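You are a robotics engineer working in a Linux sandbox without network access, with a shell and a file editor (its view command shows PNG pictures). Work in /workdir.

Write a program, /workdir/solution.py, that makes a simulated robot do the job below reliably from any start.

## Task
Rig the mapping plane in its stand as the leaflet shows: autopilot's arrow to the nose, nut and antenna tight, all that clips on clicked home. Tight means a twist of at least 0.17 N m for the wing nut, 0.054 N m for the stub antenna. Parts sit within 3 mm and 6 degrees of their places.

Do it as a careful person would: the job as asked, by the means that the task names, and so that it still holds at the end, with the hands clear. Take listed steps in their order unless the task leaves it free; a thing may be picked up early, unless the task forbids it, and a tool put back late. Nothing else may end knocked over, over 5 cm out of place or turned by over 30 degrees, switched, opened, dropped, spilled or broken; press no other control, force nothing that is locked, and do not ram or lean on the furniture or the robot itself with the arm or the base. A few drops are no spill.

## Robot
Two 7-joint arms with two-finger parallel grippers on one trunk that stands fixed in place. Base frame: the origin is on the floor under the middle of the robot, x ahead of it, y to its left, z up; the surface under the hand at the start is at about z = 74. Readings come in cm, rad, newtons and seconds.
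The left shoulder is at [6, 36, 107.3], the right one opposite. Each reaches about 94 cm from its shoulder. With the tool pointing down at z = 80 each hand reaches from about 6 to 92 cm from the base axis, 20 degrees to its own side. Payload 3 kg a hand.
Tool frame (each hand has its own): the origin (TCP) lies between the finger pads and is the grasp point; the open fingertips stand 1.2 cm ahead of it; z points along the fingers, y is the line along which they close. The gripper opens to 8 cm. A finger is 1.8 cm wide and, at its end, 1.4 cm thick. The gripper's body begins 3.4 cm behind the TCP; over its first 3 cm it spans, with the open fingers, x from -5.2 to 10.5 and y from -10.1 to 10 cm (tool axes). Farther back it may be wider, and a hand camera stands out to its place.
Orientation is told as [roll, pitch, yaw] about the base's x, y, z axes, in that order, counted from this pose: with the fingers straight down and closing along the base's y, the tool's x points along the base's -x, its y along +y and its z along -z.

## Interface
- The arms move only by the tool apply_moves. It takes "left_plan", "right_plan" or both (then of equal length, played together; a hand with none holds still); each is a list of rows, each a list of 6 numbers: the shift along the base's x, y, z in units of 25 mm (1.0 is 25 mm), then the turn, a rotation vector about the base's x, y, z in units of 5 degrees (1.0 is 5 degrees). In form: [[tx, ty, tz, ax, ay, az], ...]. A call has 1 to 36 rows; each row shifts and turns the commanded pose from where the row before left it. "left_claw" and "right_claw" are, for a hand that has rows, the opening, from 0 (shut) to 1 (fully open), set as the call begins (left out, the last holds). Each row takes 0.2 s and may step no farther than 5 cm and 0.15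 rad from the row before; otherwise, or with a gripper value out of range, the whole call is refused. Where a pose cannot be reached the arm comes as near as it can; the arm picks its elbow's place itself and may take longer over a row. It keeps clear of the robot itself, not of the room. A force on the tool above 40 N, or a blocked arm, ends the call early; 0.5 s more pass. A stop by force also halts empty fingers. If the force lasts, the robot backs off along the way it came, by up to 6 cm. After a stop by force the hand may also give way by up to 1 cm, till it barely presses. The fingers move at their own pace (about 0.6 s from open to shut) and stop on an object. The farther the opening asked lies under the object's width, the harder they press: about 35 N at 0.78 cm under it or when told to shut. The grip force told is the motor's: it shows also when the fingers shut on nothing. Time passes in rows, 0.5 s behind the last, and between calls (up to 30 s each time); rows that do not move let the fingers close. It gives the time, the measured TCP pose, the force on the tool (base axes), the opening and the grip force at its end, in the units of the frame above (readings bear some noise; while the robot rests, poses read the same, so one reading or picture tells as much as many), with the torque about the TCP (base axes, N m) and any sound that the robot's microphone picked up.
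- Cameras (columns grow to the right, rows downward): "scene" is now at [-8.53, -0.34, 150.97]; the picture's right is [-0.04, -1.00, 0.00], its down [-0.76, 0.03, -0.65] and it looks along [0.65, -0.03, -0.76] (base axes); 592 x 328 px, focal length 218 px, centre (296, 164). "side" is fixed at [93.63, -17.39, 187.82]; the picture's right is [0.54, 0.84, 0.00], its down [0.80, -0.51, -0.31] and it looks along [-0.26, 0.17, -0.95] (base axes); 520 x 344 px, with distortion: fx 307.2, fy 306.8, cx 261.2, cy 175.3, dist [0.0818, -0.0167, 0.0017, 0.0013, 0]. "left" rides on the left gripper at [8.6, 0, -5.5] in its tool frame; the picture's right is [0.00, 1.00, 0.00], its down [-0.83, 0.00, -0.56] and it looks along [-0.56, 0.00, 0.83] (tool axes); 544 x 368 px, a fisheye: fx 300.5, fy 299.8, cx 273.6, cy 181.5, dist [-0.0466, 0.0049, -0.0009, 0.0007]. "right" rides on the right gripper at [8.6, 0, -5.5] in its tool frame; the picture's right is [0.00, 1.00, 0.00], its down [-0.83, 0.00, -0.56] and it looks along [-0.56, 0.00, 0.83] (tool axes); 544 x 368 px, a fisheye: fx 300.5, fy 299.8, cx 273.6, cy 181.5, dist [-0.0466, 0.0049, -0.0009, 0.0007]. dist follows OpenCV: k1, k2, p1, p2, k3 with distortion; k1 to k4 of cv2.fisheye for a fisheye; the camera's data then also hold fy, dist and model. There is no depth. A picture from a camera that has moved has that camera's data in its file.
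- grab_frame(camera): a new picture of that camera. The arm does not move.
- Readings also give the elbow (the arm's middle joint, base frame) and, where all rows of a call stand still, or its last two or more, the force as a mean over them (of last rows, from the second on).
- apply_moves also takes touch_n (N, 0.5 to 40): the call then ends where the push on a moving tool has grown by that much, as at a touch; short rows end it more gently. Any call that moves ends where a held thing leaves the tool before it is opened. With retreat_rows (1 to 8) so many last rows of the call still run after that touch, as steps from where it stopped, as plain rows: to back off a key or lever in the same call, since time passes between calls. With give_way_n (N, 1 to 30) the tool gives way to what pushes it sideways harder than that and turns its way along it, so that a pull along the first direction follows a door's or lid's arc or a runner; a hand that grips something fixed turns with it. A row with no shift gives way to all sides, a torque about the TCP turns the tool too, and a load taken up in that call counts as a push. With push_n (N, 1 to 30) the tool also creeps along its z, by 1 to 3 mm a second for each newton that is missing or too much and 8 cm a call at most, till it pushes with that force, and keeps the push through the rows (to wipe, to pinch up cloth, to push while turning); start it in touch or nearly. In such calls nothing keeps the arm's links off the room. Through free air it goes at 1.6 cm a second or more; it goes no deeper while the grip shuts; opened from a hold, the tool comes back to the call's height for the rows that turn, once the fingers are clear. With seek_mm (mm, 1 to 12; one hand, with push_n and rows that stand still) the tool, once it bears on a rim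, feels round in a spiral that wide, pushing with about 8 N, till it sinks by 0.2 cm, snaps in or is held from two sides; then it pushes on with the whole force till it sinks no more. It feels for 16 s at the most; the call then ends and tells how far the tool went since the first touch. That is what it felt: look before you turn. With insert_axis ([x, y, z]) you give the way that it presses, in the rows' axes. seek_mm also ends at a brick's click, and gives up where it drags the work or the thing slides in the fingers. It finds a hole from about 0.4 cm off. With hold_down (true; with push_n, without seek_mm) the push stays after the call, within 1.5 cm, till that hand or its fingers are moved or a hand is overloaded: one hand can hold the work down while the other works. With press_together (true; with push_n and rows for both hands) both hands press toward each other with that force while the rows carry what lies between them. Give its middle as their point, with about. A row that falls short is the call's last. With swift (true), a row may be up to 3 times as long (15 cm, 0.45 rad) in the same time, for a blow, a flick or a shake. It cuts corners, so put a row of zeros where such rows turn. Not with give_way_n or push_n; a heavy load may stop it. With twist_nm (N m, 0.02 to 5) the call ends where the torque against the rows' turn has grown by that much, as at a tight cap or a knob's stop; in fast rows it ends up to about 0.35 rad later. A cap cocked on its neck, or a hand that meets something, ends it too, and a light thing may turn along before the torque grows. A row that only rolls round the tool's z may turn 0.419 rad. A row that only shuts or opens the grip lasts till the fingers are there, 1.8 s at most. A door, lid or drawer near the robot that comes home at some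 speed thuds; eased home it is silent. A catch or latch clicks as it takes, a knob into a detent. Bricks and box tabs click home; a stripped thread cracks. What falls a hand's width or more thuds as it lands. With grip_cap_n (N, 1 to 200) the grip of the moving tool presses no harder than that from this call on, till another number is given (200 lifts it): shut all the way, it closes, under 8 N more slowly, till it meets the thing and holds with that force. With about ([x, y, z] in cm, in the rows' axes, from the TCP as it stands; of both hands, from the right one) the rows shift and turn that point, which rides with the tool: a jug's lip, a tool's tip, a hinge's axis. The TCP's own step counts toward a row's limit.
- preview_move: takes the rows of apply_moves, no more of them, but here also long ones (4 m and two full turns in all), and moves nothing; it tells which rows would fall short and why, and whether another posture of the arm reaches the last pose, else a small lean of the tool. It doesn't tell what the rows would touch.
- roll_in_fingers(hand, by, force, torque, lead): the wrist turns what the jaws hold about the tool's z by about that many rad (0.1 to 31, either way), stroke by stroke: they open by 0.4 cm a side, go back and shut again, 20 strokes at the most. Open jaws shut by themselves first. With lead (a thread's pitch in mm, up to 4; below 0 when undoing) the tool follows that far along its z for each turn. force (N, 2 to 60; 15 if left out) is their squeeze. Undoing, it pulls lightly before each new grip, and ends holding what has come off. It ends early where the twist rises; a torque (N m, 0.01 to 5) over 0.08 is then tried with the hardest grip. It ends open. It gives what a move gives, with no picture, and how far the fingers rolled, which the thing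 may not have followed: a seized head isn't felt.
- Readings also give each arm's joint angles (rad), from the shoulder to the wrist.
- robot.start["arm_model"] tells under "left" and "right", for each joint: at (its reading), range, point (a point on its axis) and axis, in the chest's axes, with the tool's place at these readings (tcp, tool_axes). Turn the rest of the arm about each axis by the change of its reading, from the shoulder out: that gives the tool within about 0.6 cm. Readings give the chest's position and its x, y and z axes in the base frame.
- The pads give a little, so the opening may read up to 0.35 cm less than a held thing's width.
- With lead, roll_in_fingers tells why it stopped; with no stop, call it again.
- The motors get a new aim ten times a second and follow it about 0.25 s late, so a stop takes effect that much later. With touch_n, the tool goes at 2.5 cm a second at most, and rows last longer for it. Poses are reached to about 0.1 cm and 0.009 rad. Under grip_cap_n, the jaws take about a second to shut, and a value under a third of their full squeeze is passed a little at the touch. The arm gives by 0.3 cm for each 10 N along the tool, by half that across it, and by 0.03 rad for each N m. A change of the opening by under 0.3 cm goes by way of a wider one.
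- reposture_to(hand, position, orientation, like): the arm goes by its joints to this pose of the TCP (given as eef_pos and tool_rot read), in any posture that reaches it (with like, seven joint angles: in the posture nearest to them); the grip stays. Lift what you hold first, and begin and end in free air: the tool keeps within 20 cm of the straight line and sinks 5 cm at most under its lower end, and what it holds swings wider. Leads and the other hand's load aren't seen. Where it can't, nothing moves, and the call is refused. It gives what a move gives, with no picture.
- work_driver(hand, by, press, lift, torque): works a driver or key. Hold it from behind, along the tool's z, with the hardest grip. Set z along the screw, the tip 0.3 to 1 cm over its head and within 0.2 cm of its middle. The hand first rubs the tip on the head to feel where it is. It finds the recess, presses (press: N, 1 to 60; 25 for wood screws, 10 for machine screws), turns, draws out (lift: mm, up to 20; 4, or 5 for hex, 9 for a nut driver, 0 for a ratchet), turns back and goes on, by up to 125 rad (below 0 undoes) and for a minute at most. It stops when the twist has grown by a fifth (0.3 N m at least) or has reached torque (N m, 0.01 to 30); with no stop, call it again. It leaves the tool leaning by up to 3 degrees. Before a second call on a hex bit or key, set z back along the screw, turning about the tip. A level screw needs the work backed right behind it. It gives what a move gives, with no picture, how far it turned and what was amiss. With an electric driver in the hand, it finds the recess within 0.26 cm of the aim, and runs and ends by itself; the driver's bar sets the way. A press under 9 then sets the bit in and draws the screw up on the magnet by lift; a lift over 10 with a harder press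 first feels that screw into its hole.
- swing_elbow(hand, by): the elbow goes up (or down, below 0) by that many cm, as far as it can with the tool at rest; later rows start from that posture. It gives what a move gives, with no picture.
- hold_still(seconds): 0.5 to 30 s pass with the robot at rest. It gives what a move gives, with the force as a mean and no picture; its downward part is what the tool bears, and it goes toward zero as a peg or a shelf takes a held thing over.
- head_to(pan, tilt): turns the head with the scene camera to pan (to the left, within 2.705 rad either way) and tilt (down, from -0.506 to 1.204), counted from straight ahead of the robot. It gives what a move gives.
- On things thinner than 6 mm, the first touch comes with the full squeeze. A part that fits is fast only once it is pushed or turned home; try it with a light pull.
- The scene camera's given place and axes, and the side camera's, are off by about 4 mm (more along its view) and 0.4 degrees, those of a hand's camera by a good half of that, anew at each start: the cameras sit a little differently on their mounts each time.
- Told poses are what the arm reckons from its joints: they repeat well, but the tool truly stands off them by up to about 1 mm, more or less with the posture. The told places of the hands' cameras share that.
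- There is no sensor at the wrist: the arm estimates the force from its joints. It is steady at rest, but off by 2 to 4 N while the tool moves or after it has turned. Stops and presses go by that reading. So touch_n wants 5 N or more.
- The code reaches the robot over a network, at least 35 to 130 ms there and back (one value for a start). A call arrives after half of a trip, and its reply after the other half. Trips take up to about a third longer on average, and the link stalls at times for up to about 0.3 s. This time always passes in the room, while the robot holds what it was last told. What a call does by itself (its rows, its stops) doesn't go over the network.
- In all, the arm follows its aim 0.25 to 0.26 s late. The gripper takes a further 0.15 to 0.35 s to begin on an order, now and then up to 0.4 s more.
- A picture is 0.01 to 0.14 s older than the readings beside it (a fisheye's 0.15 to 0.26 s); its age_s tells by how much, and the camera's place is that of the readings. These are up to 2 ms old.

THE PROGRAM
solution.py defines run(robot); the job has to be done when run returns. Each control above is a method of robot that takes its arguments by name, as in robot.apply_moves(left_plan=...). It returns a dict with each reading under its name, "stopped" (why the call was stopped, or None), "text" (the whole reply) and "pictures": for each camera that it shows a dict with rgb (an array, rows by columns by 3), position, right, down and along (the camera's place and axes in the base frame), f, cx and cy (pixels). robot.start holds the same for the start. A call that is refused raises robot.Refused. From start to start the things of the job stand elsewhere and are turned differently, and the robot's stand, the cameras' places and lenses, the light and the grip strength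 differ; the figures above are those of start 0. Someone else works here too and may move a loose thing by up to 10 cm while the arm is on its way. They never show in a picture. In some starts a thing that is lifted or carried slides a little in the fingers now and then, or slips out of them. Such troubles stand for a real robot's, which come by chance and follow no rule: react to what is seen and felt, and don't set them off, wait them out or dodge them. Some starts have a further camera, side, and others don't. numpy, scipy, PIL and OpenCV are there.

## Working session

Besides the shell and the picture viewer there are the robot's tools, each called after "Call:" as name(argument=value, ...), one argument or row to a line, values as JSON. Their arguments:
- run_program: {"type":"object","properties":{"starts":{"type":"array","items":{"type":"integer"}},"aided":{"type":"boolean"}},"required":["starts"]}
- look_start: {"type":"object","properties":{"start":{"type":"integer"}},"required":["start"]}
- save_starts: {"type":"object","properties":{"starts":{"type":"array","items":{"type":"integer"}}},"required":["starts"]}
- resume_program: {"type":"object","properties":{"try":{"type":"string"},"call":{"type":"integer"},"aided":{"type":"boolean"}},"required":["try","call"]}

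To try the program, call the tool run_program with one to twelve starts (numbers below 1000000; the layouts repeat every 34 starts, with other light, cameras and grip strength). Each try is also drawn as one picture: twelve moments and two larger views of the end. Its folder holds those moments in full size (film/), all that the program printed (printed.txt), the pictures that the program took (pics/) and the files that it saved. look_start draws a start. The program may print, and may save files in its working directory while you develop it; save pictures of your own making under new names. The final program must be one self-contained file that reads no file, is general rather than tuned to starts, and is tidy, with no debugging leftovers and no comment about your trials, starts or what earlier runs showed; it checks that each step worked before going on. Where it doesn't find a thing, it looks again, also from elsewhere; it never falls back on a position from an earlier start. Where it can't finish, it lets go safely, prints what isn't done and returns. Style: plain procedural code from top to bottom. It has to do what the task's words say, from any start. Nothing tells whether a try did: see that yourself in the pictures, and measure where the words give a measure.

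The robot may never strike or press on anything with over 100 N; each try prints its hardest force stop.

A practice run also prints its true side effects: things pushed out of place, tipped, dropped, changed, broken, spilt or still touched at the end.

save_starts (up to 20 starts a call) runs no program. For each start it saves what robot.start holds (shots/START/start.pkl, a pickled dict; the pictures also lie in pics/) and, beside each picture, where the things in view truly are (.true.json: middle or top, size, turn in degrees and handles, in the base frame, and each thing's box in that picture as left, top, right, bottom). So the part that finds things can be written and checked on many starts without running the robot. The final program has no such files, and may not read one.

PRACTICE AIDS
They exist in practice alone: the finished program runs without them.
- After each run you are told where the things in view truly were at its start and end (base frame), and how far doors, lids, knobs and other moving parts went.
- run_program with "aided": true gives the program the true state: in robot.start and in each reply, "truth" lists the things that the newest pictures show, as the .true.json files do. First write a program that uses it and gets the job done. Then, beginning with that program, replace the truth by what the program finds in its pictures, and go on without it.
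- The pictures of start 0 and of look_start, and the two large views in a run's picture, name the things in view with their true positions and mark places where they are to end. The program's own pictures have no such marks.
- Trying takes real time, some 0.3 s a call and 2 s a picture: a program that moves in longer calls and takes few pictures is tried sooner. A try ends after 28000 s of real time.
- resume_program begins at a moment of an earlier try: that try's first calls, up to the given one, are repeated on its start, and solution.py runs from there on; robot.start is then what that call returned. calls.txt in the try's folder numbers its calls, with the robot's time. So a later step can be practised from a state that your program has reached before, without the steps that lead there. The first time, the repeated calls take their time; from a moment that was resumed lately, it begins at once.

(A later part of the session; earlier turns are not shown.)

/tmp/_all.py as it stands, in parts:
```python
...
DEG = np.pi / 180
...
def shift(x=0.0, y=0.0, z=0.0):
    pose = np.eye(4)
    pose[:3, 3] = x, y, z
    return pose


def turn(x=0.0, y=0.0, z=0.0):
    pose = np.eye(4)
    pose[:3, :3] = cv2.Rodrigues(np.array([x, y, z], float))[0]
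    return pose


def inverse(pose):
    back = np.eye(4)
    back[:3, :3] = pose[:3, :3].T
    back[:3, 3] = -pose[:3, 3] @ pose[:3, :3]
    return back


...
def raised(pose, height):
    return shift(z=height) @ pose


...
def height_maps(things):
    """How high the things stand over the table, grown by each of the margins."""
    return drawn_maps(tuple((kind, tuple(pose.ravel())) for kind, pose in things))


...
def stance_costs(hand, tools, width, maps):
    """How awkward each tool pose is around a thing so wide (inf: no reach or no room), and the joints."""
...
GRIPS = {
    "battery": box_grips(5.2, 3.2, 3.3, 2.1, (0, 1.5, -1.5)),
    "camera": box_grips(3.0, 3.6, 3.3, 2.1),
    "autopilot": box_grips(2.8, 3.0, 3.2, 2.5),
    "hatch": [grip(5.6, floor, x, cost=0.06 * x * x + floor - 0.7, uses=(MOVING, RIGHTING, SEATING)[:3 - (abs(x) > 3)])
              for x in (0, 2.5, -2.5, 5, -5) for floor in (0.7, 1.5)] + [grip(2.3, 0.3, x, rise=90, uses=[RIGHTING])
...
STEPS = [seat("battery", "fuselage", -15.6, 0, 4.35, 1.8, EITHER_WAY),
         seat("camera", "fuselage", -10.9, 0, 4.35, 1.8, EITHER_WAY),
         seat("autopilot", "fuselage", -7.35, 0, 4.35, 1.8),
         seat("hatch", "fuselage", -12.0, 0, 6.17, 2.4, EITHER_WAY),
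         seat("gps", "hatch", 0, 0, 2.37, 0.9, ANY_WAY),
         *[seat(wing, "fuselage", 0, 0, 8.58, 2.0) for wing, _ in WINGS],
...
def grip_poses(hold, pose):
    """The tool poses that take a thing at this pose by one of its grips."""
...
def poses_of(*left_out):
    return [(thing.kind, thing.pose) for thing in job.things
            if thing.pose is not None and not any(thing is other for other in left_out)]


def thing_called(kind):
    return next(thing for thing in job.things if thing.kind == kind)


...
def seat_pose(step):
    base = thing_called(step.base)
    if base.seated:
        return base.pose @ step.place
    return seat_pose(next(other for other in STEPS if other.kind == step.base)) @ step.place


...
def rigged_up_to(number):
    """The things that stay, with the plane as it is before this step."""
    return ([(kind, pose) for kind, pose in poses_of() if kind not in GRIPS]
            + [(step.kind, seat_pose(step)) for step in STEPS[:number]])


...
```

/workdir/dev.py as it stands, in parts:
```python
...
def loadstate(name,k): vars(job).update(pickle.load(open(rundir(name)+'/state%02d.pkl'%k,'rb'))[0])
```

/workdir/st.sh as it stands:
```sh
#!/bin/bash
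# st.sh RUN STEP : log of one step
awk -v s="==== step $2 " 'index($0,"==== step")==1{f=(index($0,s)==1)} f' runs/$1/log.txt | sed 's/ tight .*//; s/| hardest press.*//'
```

View /workdir/v/a.png

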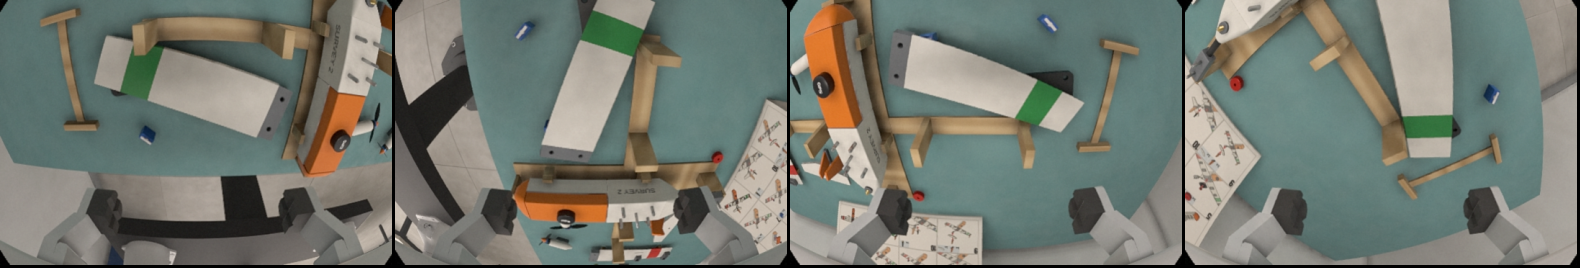

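```bash
cd /workdir && ./st.sh 013_start85 3 | grep -A11 "^slide nut" | grep -v "view\|joints\|repost" | head -19| cut -c1-150; ./st.sh 013_start95 15 | grep -v "^  view\|^refit\|joints\|repost" | cut -c1-170 | awk '/^pick/{n++} n>=2' | head -62
```

```text
slide nut left [-3.44 8.31 0.00] tilt 32.10
  #151 274s l 17 claw=0.0 [87.96 7.38 89.01] F [-0.9 1.2 2.0] w 0.00 G26
refit nut [0.04 0.11 0.01] [-0.02 -0.01 0.58] 0.92 seen 1.00
  #153 276s l 6 [88.01 7.55 80.04] F [-1.8 2.1 1.9] w 0.00 G27
refit nut [0.02 -0.00 -0.04] [0.12 0.09 1.10] 0.96 seen 1.00
  #155 277s l 3 [88.04 7.50 77.68] F [-1.5 0.7 1.2] w 0.00 G27
  #156 280s l 10 touch_n=6 [88.04 7.55 77.17] F [0.6 0.2 1.7] w 0.00 G27 | row 8 (left): touch
  #157 286s l 26 push_n=7 [84.70 15.49 75.65] F [1.5 -6.3 7.9] w 0.00 G27
  #158 287s l 5 [84.64 15.87 87.23] F [1.1 1.3 -0.4] w 0.00 G27
mended [-0.06 0.38 -0.42] [-0.41 -0.37 -0.17]
--
slide nut left [-3.44 8.31 0.00] tilt 37.69
  #183 354s l 23 claw=0.0 [88.67 7.82 88.97] F [0.5 0.3 -0.5] w 0.00 G29
refit nut [-0.03 0.03 0.03] [-0.02 -0.00 -0.39] 0.95 seen 0.81
  #185 356s l 6 [88.63 7.82 80.07] F [0.1 1.3 1.2] w 0.00 G29
refit nut [0.01 -0.00 -0.01] [-0.09 -0.05 -1.23] 0.94 seen 1.00
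  #187 357s l 3 [88.59 7.84 77.61] F [1.3 1.3 1.2] w 0.00 G28
  #188 359s l 10 touch_n=6 [88.65 7.86 77.16] F [0.6 -0.9 1.6] w 0.00 G29 | row 8 (left): touch
  #189 365s l 26 push_n=7 [85.31 16.07 75.74] F [-0.1 -4.8 7.1] w 0.00 G29
pick tailplane right cost -1.50 [0.00 0.00 1.00] w 5.00  tilt 8.00 to [56.00 -58.04 74.00] lean 0.12 0.00
  #519 1144s r 7 claw=0.69 [55.80 -58.06 87.49] F [-1.2 0.3 -0.3] w 5.45 G0
  #521 1146s r 6 [55.78 -58.07 77.92] F [-2.0 -0.5 0.4] w 5.45 G0
  #523 1148s r 6 touch_n=10 [55.80 -58.00 75.45] F [0.9 2.0 -2.2] w 5.45 G0
  #524 1150s r 2 claw=0.0 [55.80 -58.01 75.45] F [0.9 2.7 -2.6] w 4.95 G35
  #525 1151s r 3 [55.76 -57.96 78.43] F [3.1 1.2 -3.7] w 4.95 G35
  #526 1153s r 7 [55.84 -57.96 85.40] F [-0.9 -0.1 -0.9] w 4.95 G35
in hand tailplane wide [0.01 -0.04 0.03] [0.08 0.03 -0.00] 0.84
set down share 1 leaning 0.00 unsure False
  #528 1155s r 3 [55.77 -57.95 79.42] F [2.3 0.9 -2.2] w 4.95 G35
  #529 1157s r 9 touch_n=8 [55.80 -57.99 76.02] F [1.0 -2.7 0.7] w 4.95 G35
  #530 1159s r 10 touch_n=6 [55.83 -58.02 75.42] F [-3.0 0.3 0.3] w 4.95 G35 | row 8 (right): touch
  #531 1161s r 2 grip_cap_n=200 claw=0.72 [55.78 -58.01 75.41] F [-3.2 1.0 0.1] w 5.74 G0
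  #532 1162s r 5 [55.76 -57.97 82.36] F [-2.9 3.9 -1.3] w 5.74 G0
pick tailplane right cost -1.51 [0.00 0.00 1.00] w 5.00  tilt 8.00 to [56.00 -58.04 74.00] lean 0.06 0.00
  #534 1194s r 6 claw=0.69 [55.76 -58.04 87.50] F [-1.1 2.4 -0.3] w 5.54 G0
  #536 1196s r 6 [55.76 -58.06 77.97] F [-1.9 2.0 0.3] w 5.54 G0
  #538 1198s r 6 touch_n=10 [55.75 -58.06 75.50] F [-0.1 0.3 -1.0] w 5.54 G0
  #539 1199s r 2 claw=0.0 [55.75 -58.06 75.50] F [0.2 0.0 -0.9] w 4.95 G35
  #540 1201s r 3 [55.77 -58.04 78.43] F [-0.4 -1.1 -1.3] w 4.95 G35
  #541 1203s r 7 [55.75 -57.97 85.58] F [0.0 0.0 -0.9] w 4.95 G35
in hand tailplane wide [-0.00 -0.04 0.02] [0.03 0.08 -0.02] 0.85
set down share 1 leaning 0.00 unsure False
  #543 1204s r 3 [55.75 -58.02 79.57] F [-1.1 -1.2 -1.0] w 4.95 G35
  #544 1206s r 9 touch_n=8 [55.72 -58.04 76.12] F [1.0 0.0 0.9] w 4.95 G35
  #545 1209s r 10 touch_n=6 [55.77 -58.05 75.50] F [-2.0 -1.1 -1.9] w 4.95 G35 | row 8 (right): touch
  #546 1210s r 2 grip_cap_n=200 claw=0.72 [55.78 -58.05 75.49] F [-2.1 -0.8 -1.1] w 5.74 G0
  #547 1212s r 5 [55.71 -57.97 82.45] F [-1.3 0.8 -0.2] w 5.74 G0
pick tailplane right cost -1.51 [0.00 0.00 1.00] w 5.00  tilt 8.00 to [56.00 -58.04 74.00] lean 0.11 0.00
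  #549 1243s r 6 claw=0.69 [55.80 -58.10 87.40] F [-0.7 -0.5 -0.5] w 5.54 G0
  #551 1245s r 6 [55.84 -58.09 77.95] F [-2.6 0.0 -2.4] w 5.54 G0
  #553 1247s r 6 touch_n=10 [55.83 -58.04 75.45] F [1.5 0.1 0.0] w 5.54 G0
  #554 1249s r 2 claw=0.0 [55.83 -58.02 75.44] F [1.4 0.2 -0.1] w 4.95 G35
  #555 1250s r 3 [55.78 -58.07 78.36] F [3.1 -0.1 0.1] w 4.95 G34
  #556 1252s r 7 [55.76 -57.97 85.34] F [0.5 -1.8 -0.3] w 4.95 G36
in hand tailplane wide [0.03 -0.04 0.02] [0.17 0.05 0.00] 0.83
set down share 1 leaning 0.00 unsure False
  #558 1254s r 3 [55.84 -57.96 79.40] F [1.1 1.8 -0.8] w 4.95 G35
  #559 1256s r 9 touch_n=8 [55.80 -57.98 76.00] F [1.1 -2.1 0.1] w 4.95 G35
  #560 1258s r 10 touch_n=6 [55.82 -57.99 75.43] F [-0.4 1.4 -1.0] w 4.95 G35 | row 9 (right): touch
  #561 1260s r 2 grip_cap_n=200 claw=0.72 [55.78 -57.97 75.42] F [-0.1 1.8 -0.2] w 5.74 G0
  #562 1261s r 5 [55.78 -57.95 82.45] F [0.2 0.6 0.1] w 5.74 G0
pick tailplane right cost -1.51 [0.00 0.00 1.00] w 5.00  tilt 8.00 to [56.00 -58.04 74.00] lean 0.05 0.00
  #564 1293s r 6 claw=0.69 [55.76 -57.98 87.41] F [-1.2 1.9 -0.2] w 5.54 G0
  #566 1294s r 6 [55.78 -58.02 77.89] F [0.3 2.0 0.4] w 5.54 G0
  #568 1297s r 6 touch_n=10 [55.78 -58.03 75.44] F [-1.8 -1.9 0.9] w 5.54 G0
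  #569 1298s r 2 claw=0.0 [55.78 -58.00 75.45] F [-1.6 -1.3 0.0] w 4.95 G35
  #570 1299s r 3 [55.78 -58.00 78.35] F [-1.0 -1.8 -1.1] w 4.95 G35
  #571 1301s r 7 [55.85 -57.87 85.42] F [-0.3 0.1 0.5] w 4.95 G35
in hand tailplane wide [0.03 -0.04 0.01] [0.04 -0.01 0.01] 0.84
set down share 1 leaning 0.00 unsure False
  #573 1303s r 3 [55.81 -57.90 79.45] F [-3.9 -1.5 -0.7] w 4.95 G35
  #574 1305s r 9 touch_n=8 [55.84 -57.94 76.00] F [2.3 0.6 1.7] w 4.95 G35
  #575 1307s r 10 touch_n=6 [55.87 -57.99 75.46] F [0.0 0.6 -1.4] w 4.95 G36 | row 8 (right): touch
  #576 1308s r 2 grip_cap_n=200 claw=0.72 [55.86 -57.98 75.45] F [1.4 1.1 -1.5] w 5.74 G0
  #577 1310s r 5 [55.84 -57.91 82.43] F [0.7 -0.8 -2.7] w 5.74 G0
pick tailplane right cost -1.51 [0.00 0.00 1.00] w 5.00  tilt 8.00 to [56.00 -58.04 74.00] lean 0.04 0.00
  #579 1338s r 6 claw=0.69 [55.80 -57.98 87.43] F [-1.1 1.3 0.8] w 5.54 G0
  #581 1340s r 6 [55.88 -57.94 77.92] F [1.7 0.5 -1.1] w 5.54 G0
  #583 1342s r 6 touch_n=10 [55.91 -57.96 75.41] F [-1.2 -0.2 -0.6] w 5.54 G0
  #584 1344s r 2 claw=0.0 [55.91 -57.96 75.40] F [-1.5 -0.2 -1.3] w 4.95 G35
  #585 1345s r 3 [55.90 -57.94 78.39] F [-1.7 -1.0 -1.0] w 4.95 G35
```

```bash
cd /workdir && ./st.sh 013_start95 15 | grep "^pick\|^slide" | cut -c1-110 | uniq -c -w 26; ./st.sh 013_start95 15 | grep -v "^  view\|joints\|repost" | cut -c1-170 | awk '/^pick.*w 5.10/{n=1} /^pick.*w 5.00/{n=0} n; /^TROUBLE/{n=0}' | grep -v "refit tail\|claw=0.0\|touch_n=10"| head -62;  ./st.sh 013_start86 15 | grep -v "^  view\|joints\|repost" | cut -c1-250 | grep -A12 "^miss\|^pick.*5.10" | grep -v "refit\|claw=0.0\|touch_n=10" | tail -11
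```

```text
     12 pick tailplane right cost -0.42 [0.00 0.00 1.00] w 5.00  tilt 0.15 to [56.00 -58.04 74.00] lean 0.21 0.00
      1 pick tailplane left cost 17.21 [0.22 -1.70 1.00] w 5.10  tilt 46.86 to [86.50 0.14 82.75] lean 10.69 9.16
pick tailplane left cost 17.21 [0.22 -1.70 1.00] w 5.10  tilt 46.86 to [86.50 0.14 82.75] lean 10.69 9.16
  #699 1662s r 19 [37.04 -49.91 111.93] F [-2.9 -0.4 2.0] w 7.99 G0
  #701 1670s l 21 claw=0.7 [86.51 -1.40 96.58] F [-1.2 3.3 1.0] w 5.61 G0
  #703 1672s l 6 [86.44 -1.40 87.20] F [-1.5 3.0 0.7] w 5.61 G0
  #707 1677s l 3 [86.50 -1.45 87.68] F [-0.5 -0.4 -0.4] w 4.92 G35
  #708 1678s l 5 [83.48 -1.34 93.37] F [0.3 -0.6 -0.1] w 4.92 G35
in hand tailplane wide [-0.00 -0.01 1.25] [-0.50 0.34 1.10] 0.39
SLID
refit fuselage [0.03 -0.20 0.08] [0.01 -0.03 -0.06] 0.53 seen 0.11
  #710 1680s l 4 [86.11 -0.68 89.49] F [1.3 0.4 1.2] w 4.92 G35
in hand tailplane wide [0.19 -0.04 -0.19] [-0.31 -0.16 -0.97] 0.49
SLID
refit fuselage [-0.01 -0.00 0.05] [0.01 -0.00 -0.01] 0.58 seen 0.17
  #712 1682s l 5 [86.21 -1.01 87.87] F [0.5 -0.4 0.5] w 4.92 G35
miss [-0.05 0.02 0.06] [0.02 -0.02 -0.07]
  #713 1683s l 2 [86.10 -0.99 87.62] F [1.6 -0.1 -0.6] w 4.92 G35
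above [-0.06 0.00 2.24]
  #714 1687s l 26 touch_n=6 [86.18 -0.90 85.78] F [-0.9 -0.4 1.1] w 4.92 G35 | row 17 (left): touch
touch [0.02 0.09 1.19]
  #715 1688s l 2 grip_cap_n=200 claw=0.71 [86.18 -0.90 85.78] F [-1.4 -0.3 0.9] w 5.71 G0
  #716 1690s l 5 [86.15 -0.96 92.73] F [-1.3 -0.2 0.5] w 5.71 G0
refit fuselage [0.01 -0.03 -0.00] [0.01 -0.00 -0.05] 0.79 seen 0.06
sits [0.04 0.02 0.35] [-0.70 -3.21 1.36] (0.02 -0.05) 
  #718 1696s l 22 claw=1.0 [87.60 1.90 90.96] F [-2.0 0.2 0.7] w 7.99 G0
  #720 1700s l 20 claw=1.0 [80.23 1.74 97.39] F [-1.0 0.3 0.1] w 7.99 G0
  #722 1705s l 20 [37.02 50.07 111.91] F [0.3 -0.7 -0.6] w 7.99 G0
  #723 1710s r 20 claw=1.0 [84.49 -3.09 97.36] F [-1.4 0.9 0.8] w 7.99 G0
refit fuselage [0.02 0.08 -0.01] [0.01 -0.02 -0.04] 0.65 seen 0.22
sits [0.07 0.47 0.17] [-4.74 -11.51 -0.26] (0.04 -0.04) 
TROUBLE the tailplane does not sit right
  #547 1063s r 2 [86.39 1.52 87.09] F [-0.4 1.7 2.4] w 4.92 G34
above [0.01 -0.07 2.27]
  #548 1067s r 29 touch_n=6 [86.46 1.64 85.05] F [3.7 1.3 -1.5] w 4.92 G34 | row 18 (right): touch
touch [0.08 0.05 1.36]
  #549 1084s r 4 push_n=10 seek_mm=3 [86.50 1.68 84.17] F [-1.9 -2.3 6.6] w 4.92 G34 | the right tool went since the first touch: [0.03, 0.05, -0.81]
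seek [0.10 0.06 0.51]
  #550 1086s r 2 grip_cap_n=200 claw=0.71 [86.46 1.67 84.22] F [1.3 -0.2 -1.5] w 5.72 G0
  #551 1088s r 5 [86.63 1.76 90.67] F [0.8 1.3 0.6] w 5.72 G0
mended [0.13 0.08 -0.50] [-0.45 -0.26 0.07]
  #552 1088s r 1 [86.63 1.75 90.64] F [0.3 0.6 0.3] w 5.72 G0
  #553 1089s r 2 [86.49 1.61 91.15] F [0.6 0.4 0.2] w 5.72 G0
```

```bash
cd /workdir && ./st.sh 013_start95 15 | grep "^pick" | sed -n 12p;  ./st.sh 013_start95 15 | grep -v "^  view\|joints\|repost\|claw=1.0\|refit" | cut -c1-220 | grep -m1 -A13 "^miss"; ./st.sh 013_start95 15 | grep -A8 "^pick tailplane left" | grep "refit\|touch"; ./st.sh 013_start88 15 | grep  "^pick\|^touch\|^sits\|^in hand" | cut -c1-150; ./st.sh 013_start86 15 | grep  "^pick\|^sits" | cut -c1-150
cat > dbg6.py <<'EOF'
from dev import *
loadstate('013_start95',15)
step=STEPS[15]; home=seat_pose(step); part=thing_called('tailplane')
for name,oth in (('ideal',rigged_up_to(15)),('real',poses_of(part))):
  for loose in (0,1):
    maps=height_maps(oth)[[0,0,1,2] if loose else [0,1,2,3]]
    hand,hold='right',GRIPS['tailplane'][4]
    P=shift(50,30,74); tools=inverse(P)@grip_poses(hold,P)
    for L in (7,9,11,13):
        angle=L*DEG; leaning = raised(home, 5 * angle) @ turn(y=-angle)
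        T=leaning@tools
        c,_=stance_costs(hand,T,5,maps)
        print(name,loose,L,[(int(np.round(np.degrees(np.arcsin(t[1,2])))),int(np.sign(t[1,0])),round(float(y),1)) for t,y in zip(tools,c) if y<np.inf])
EOF
timeout 300 python dbg6.py
```

```text
pick tailplane right cost 14.52 [0.00 -1.00 1.00] w 5.00  tilt 30.00 to [86.41 -0.14 83.37] lean 0.03 15.10
miss [0.03 -0.01 -0.01] [0.03 0.01 -0.16]
  #682 1614s r 2 [86.09 -1.16 87.04] F [1.2 2.4 -0.3] w 4.92 G36
above [-0.01 -0.00 2.30]
  #683 1619s r 30 touch_n=6 [86.12 -1.16 84.98] F [-0.7 1.6 0.9] w 4.92 G35 | row 18 (right): touch
touch [0.02 -0.00 1.54]
  #684 1636s r 4 push_n=10 seek_mm=3 [86.13 -1.00 84.45] F [-1.4 -2.9 6.5] w 4.92 G35 | the right tool went since the first touch: [0.02, 0.15, -0.47]
seek [0.02 0.15 1.01]
  #685 1638s r 2 grip_cap_n=200 claw=0.71 [86.11 -1.03 84.47] F [-1.5 0.0 3.0] w 5.71 G0
  #686 1640s r 5 [86.15 -0.68 90.94] F [-0.8 0.8 1.3] w 5.71 G0
mended [0.02 0.32 -0.51] [0.13 -0.08 -0.74]
  #687 1640s r 1 [86.15 -0.68 90.94] F [0.4 0.4 0.3] w 5.71 G0
  #688 1642s r 2 [86.12 -0.99 91.50] F [-1.8 -0.1 0.2] w 5.71 G0
sits [0.09 -0.00 1.00] [0.08 -9.87 0.03] (0.94 0.86) 
sits [0.10 -0.01 0.99] [0.03 -10.53 -0.00] (0.95 0.87) 
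refit tailplane [-0.04 -0.08 0.13] [-0.37 0.28 -0.35] 0.97 seen 0.30
pick tailplane right cost -1.83 [0.00 0.00 1.00] w 5.00  tilt 8.00 to [66.04 -59.98 74.00] lean 0.35 0.00
in hand tailplane wide [0.03 -0.02 0.00] [0.16 0.16 -0.01] 0.83
pick tailplane right cost 9.99 [0.22 1.70 1.00] w 5.10  tilt 36.00 to [86.50 -5.06 82.24] lean 0.06 3.94
in hand tailplane wide [-0.08 -0.01 -0.13] [-1.89 -0.03 2.00] 0.59
in hand tailplane wide [-0.01 -0.00 0.01] [-0.11 0.20 -0.06] 0.69
touch [0.04 0.00 0.29]
sits [0.02 0.05 0.20] [-0.11 0.15 0.00] (0.99 0.90) 
pick tailplane right cost 14.66 [0.22 1.70 1.00] w 5.10  tilt 30.00 to [86.49 -0.18 83.10] lean 0.09 12.95
sits [0.03 -0.02 -0.02] [-0.09 -0.28 -0.25] (0.88 0.79) 
ideal 0 7 [(43, 1, 2.6), (43, -1, 2.6)]
ideal 0 9 []
ideal 0 11 [(34, 1, 2.4), (34, -1, 2.2)]
ideal 0 13 [(29, 1, 2.4), (29, -1, 1.9)]
ideal 1 7 [(43, 1, 1.6), (43, -1, 1.6)]
ideal 1 9 [(39, 1, 2.1), (43, 1, 2.0), (39, -1, 2.1), (43, -1, 2.0)]
ideal 1 11 [(34, 1, 1.4), (39, 1, 1.8), (34, -1, 1.2), (39, -1, 1.8)]
ideal 1 13 [(29, 1, 1.7), (34, 1, 1.7), (39, 1, 1.7), (29, -1, 1.2), (34, -1, 1.7), (39, -1, 1.7)]
real 0 7 [(43, 1, 2.6), (43, -1, 2.6)]
real 0 9 []
real 0 11 [(34, 1, 2.4), (34, -1, 2.2)]
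real 0 13 [(29, 1, 2.4), (29, -1, 1.9)]
real 1 7 [(43, 1, 1.6), (43, -1, 1.6)]
real 1 9 [(39, 1, 2.1), (43, 1, 2.0), (39, -1, 2.1), (43, -1, 2.0)]
real 1 11 [(34, 1, 1.4), (39, 1, 1.8), (43, 1, 1.9), (34, -1, 1.2), (39, -1, 1.8), (43, -1, 1.9)]
real 1 13 [(29, 1, 1.7), (34, 1, 1.7), (39, 1, 1.7), (29, -1, 1.2), (34, -1, 1.7), (39, -1, 1.7)]
```

```bash
cd /workdir && for d in runs/013*; do grep -h "^slid" $d/log.txt | sed 's/slide //; s/ 0.00\]/]/' | tr '\n' ' ' | sed "s/^/${d#*start}: /"; echo; done | grep .; ./st.sh 013_start36 3 | grep "^pick\|^touch\|^seek\|^in hand hatch\|^exam\|^TROU\|^set down" | cut -c1-190 | awk '/hatch/{f=1} f' | sed 's/cost [^ ]* //' | grep -v "^touch" | awk '/^in hand/{if(c++>0)next} /^pick/{c=0;k=0} /^seek/{if(k++>1)next} 1'
```

```text
36: servo right [6.50 0.00] tilt 36.59 slid 0.94 
45: tailplane right [-0.00 -9.00] tilt 0.00 slid 0.87 clamp right [1.85 -0.77] tilt 0.00 slid 0.91 
49: tailplane right [-6.50 0.00] tilt 8.00 slid 0.97 
53: clamp left [4.60 4.60] tilt 16.00 slid 0.65 
58: tailplane right [-2.83 2.83] tilt 0.00 slid 0.79 
64: servo left [-6.36 -6.36] tilt 26.67 slid 0.00 
85: tailplane right [-4.60 -4.60] tilt 19.91 nut left [-3.44 8.31] tilt 32.10 slid 0.00 nut left [-3.44 8.31] tilt 37.69 slid 0.00 nut left [0.00 9.00] tilt 37.69 slid 0.00 nut left [0.00 9.00] tilt 41.40 slid 0.00 nut left [0.00 9.00] tilt 41.40 slid 0.00 
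86: tailplane right [-4.60 -4.60] tilt 19.91 slid 0.79 
88: tailplane right [-6.50 0.00] tilt 16.00 slid 0.93 
95: clamp right [2.49 -6.01] tilt 26.97 slid 0.95 tailplane right [-8.31 3.44] tilt 16.00 slid 0.98 
pick hatch left [0.00 0.00 2.35] w 5.60  tilt 1.18 to [53.41 -5.09 80.20] lean 1.20 0.31
TROUBLE the hatch is not where it was
examined hatch 0.95 [77.07 14.74 74.68] up [0.00 0.01 -1.00] ((0.95 180) (0.95 180) (0.92 0) (0.90 0) (0.27 88) (0.25 88) (0.23 92) (0.23 92) (0.04 90) (0.04 91) (0.04 90) (0.03 90))
pick hatch left [0.00 0.00 1.55] w 5.60  tilt 24.00 to [50.70 14.41 81.11] lean 179.52 97.00
in hand hatch wide [0.03 0.00 0.04] [-0.52 -0.02 -0.18] 0.87
set down share 0 leaning 7.00 unsure True
examined hatch 0.90 [51.27 14.74 80.90] up [1.00 -0.00 0.00] ((0.90 90) (0.89 90) (0.82 90) (0.79 90) (0.15 90) (0.15 90) (0.11 90) (0.10 90) (0.07 91) (0.07 89) (0.07 89) (0.07 91))
pick hatch left [2.50 0.00 1.55] w 5.60  tilt 54.00 to [50.00 14.00 74.00] lean 89.77 0.00
in hand hatch wide [0.05 0.01 -0.04] [-0.45 0.51 -0.18] 0.90
set down share 1 leaning 0.00 unsure True
examined hatch 0.93 [50.03 13.99 74.74] up [-0.00 0.01 -1.00] ((0.93 179) (0.92 179) (0.89 0) (0.89 0) (0.21 88) (0.20 89) (0.19 88) (0.19 89) (0.05 91) (0.04 90) (0.04 91) (0.04 90))
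pick hatch left [0.00 0.00 1.55] w 5.60  tilt 30.00 to [50.00 12.35 80.88] lean 179.50 90.00
TROUBLE stopped in row 12 (left hand): the held thing left the tool; the commanded pose is now the measured one
examined hatch 0.95 [50.17 16.59 74.66] up [-0.00 0.01 -1.00] ((0.95 180) (0.95 180) (0.91 0) (0.90 0) (0.26 92) (0.25 92) (0.24 88) (0.24 88) (0.05 91) (0.04 91) (0.04 90) (0.03 90))
pick hatch left [0.00 0.00 1.55] w 5.60  tilt 30.00 to [50.00 12.35 80.88] lean 179.57 90.00
in hand hatch wide [-0.04 0.00 -0.04] [0.01 0.30 -0.04] 0.96
set down share 1 leaning 0.00 unsure True
examined hatch 0.82 [50.00 12.88 80.92] up [1.00 -0.00 -0.00] ((0.82 90) (0.81 90) (0.78 90) (0.74 90) (0.13 90) (0.13 90) (0.11 90) (0.11 90) (0.07 91) (0.06 91) (0.06 89) (0.06 89))
pick hatch left [0.00 0.00 2.35] w 5.60  tilt 54.00 to [50.00 14.00 74.00] lean 90.12 0.00
in hand hatch wide [0.07 0.01 0.40] [-0.26 0.08 0.14] 0.15
set down share 1 leaning 0.00 unsure True
examined hatch 0.42 [48.72 14.10 75.67] up [0.00 0.01 1.00] ((0.40 0) (0.38 0) (0.38 179) (0.37 179) (0.14 89) (0.14 88) (0.13 89) (0.13 88) (0.06 91) (0.06 92) (0.06 91) (0.06 0))
pick hatch right [0.00 0.00 1.55] w 5.60  tilt 0.71 to [53.41 -5.09 80.20] lean 0.71 0.31
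in hand hatch wide [-0.06 0.01 -0.02] [-0.30 -0.29 -0.06] 0.41
seek [-0.18 0.08 1.87]
seek [0.38 -0.03 1.84]
TROUBLE the hatch does not go in
set down share 1 leaning 0.00 unsure False
pick hatch right [0.00 0.00 1.55] w 5.60  tilt 0.00 to [53.52 -5.02 80.19] lean 0.01 0.28
in hand hatch wide [0.06 0.01 -0.07] [0.30 0.15 0.03] 0.41
seek [-0.09 -0.03 1.76]
seek [0.14 -0.10 1.83]
TROUBLE the hatch does not go in
set down share 1 leaning 0.00 unsure False
pick hatch right [0.00 0.00 1.55] w 5.60  tilt 0.00 to [53.47 -5.07 80.17] lean 0.01 0.26
in hand hatch wide [-0.10 0.01 -0.04] [-0.26 -0.19 0.04] 0.41
seek [0.05 0.15 1.84]
seek [0.25 -0.13 1.90]
TROUBLE the hatch does not go in
set down share 1 leaning 0.00 unsure False
pick hatch right [0.00 0.00 1.55] w 5.60  tilt 0.00 to [53.52 -4.99 80.15] lean 0.01 0.23
in hand hatch wide [-0.01 0.00 0.00] [-0.62 -0.09 0.00] 0.94
```

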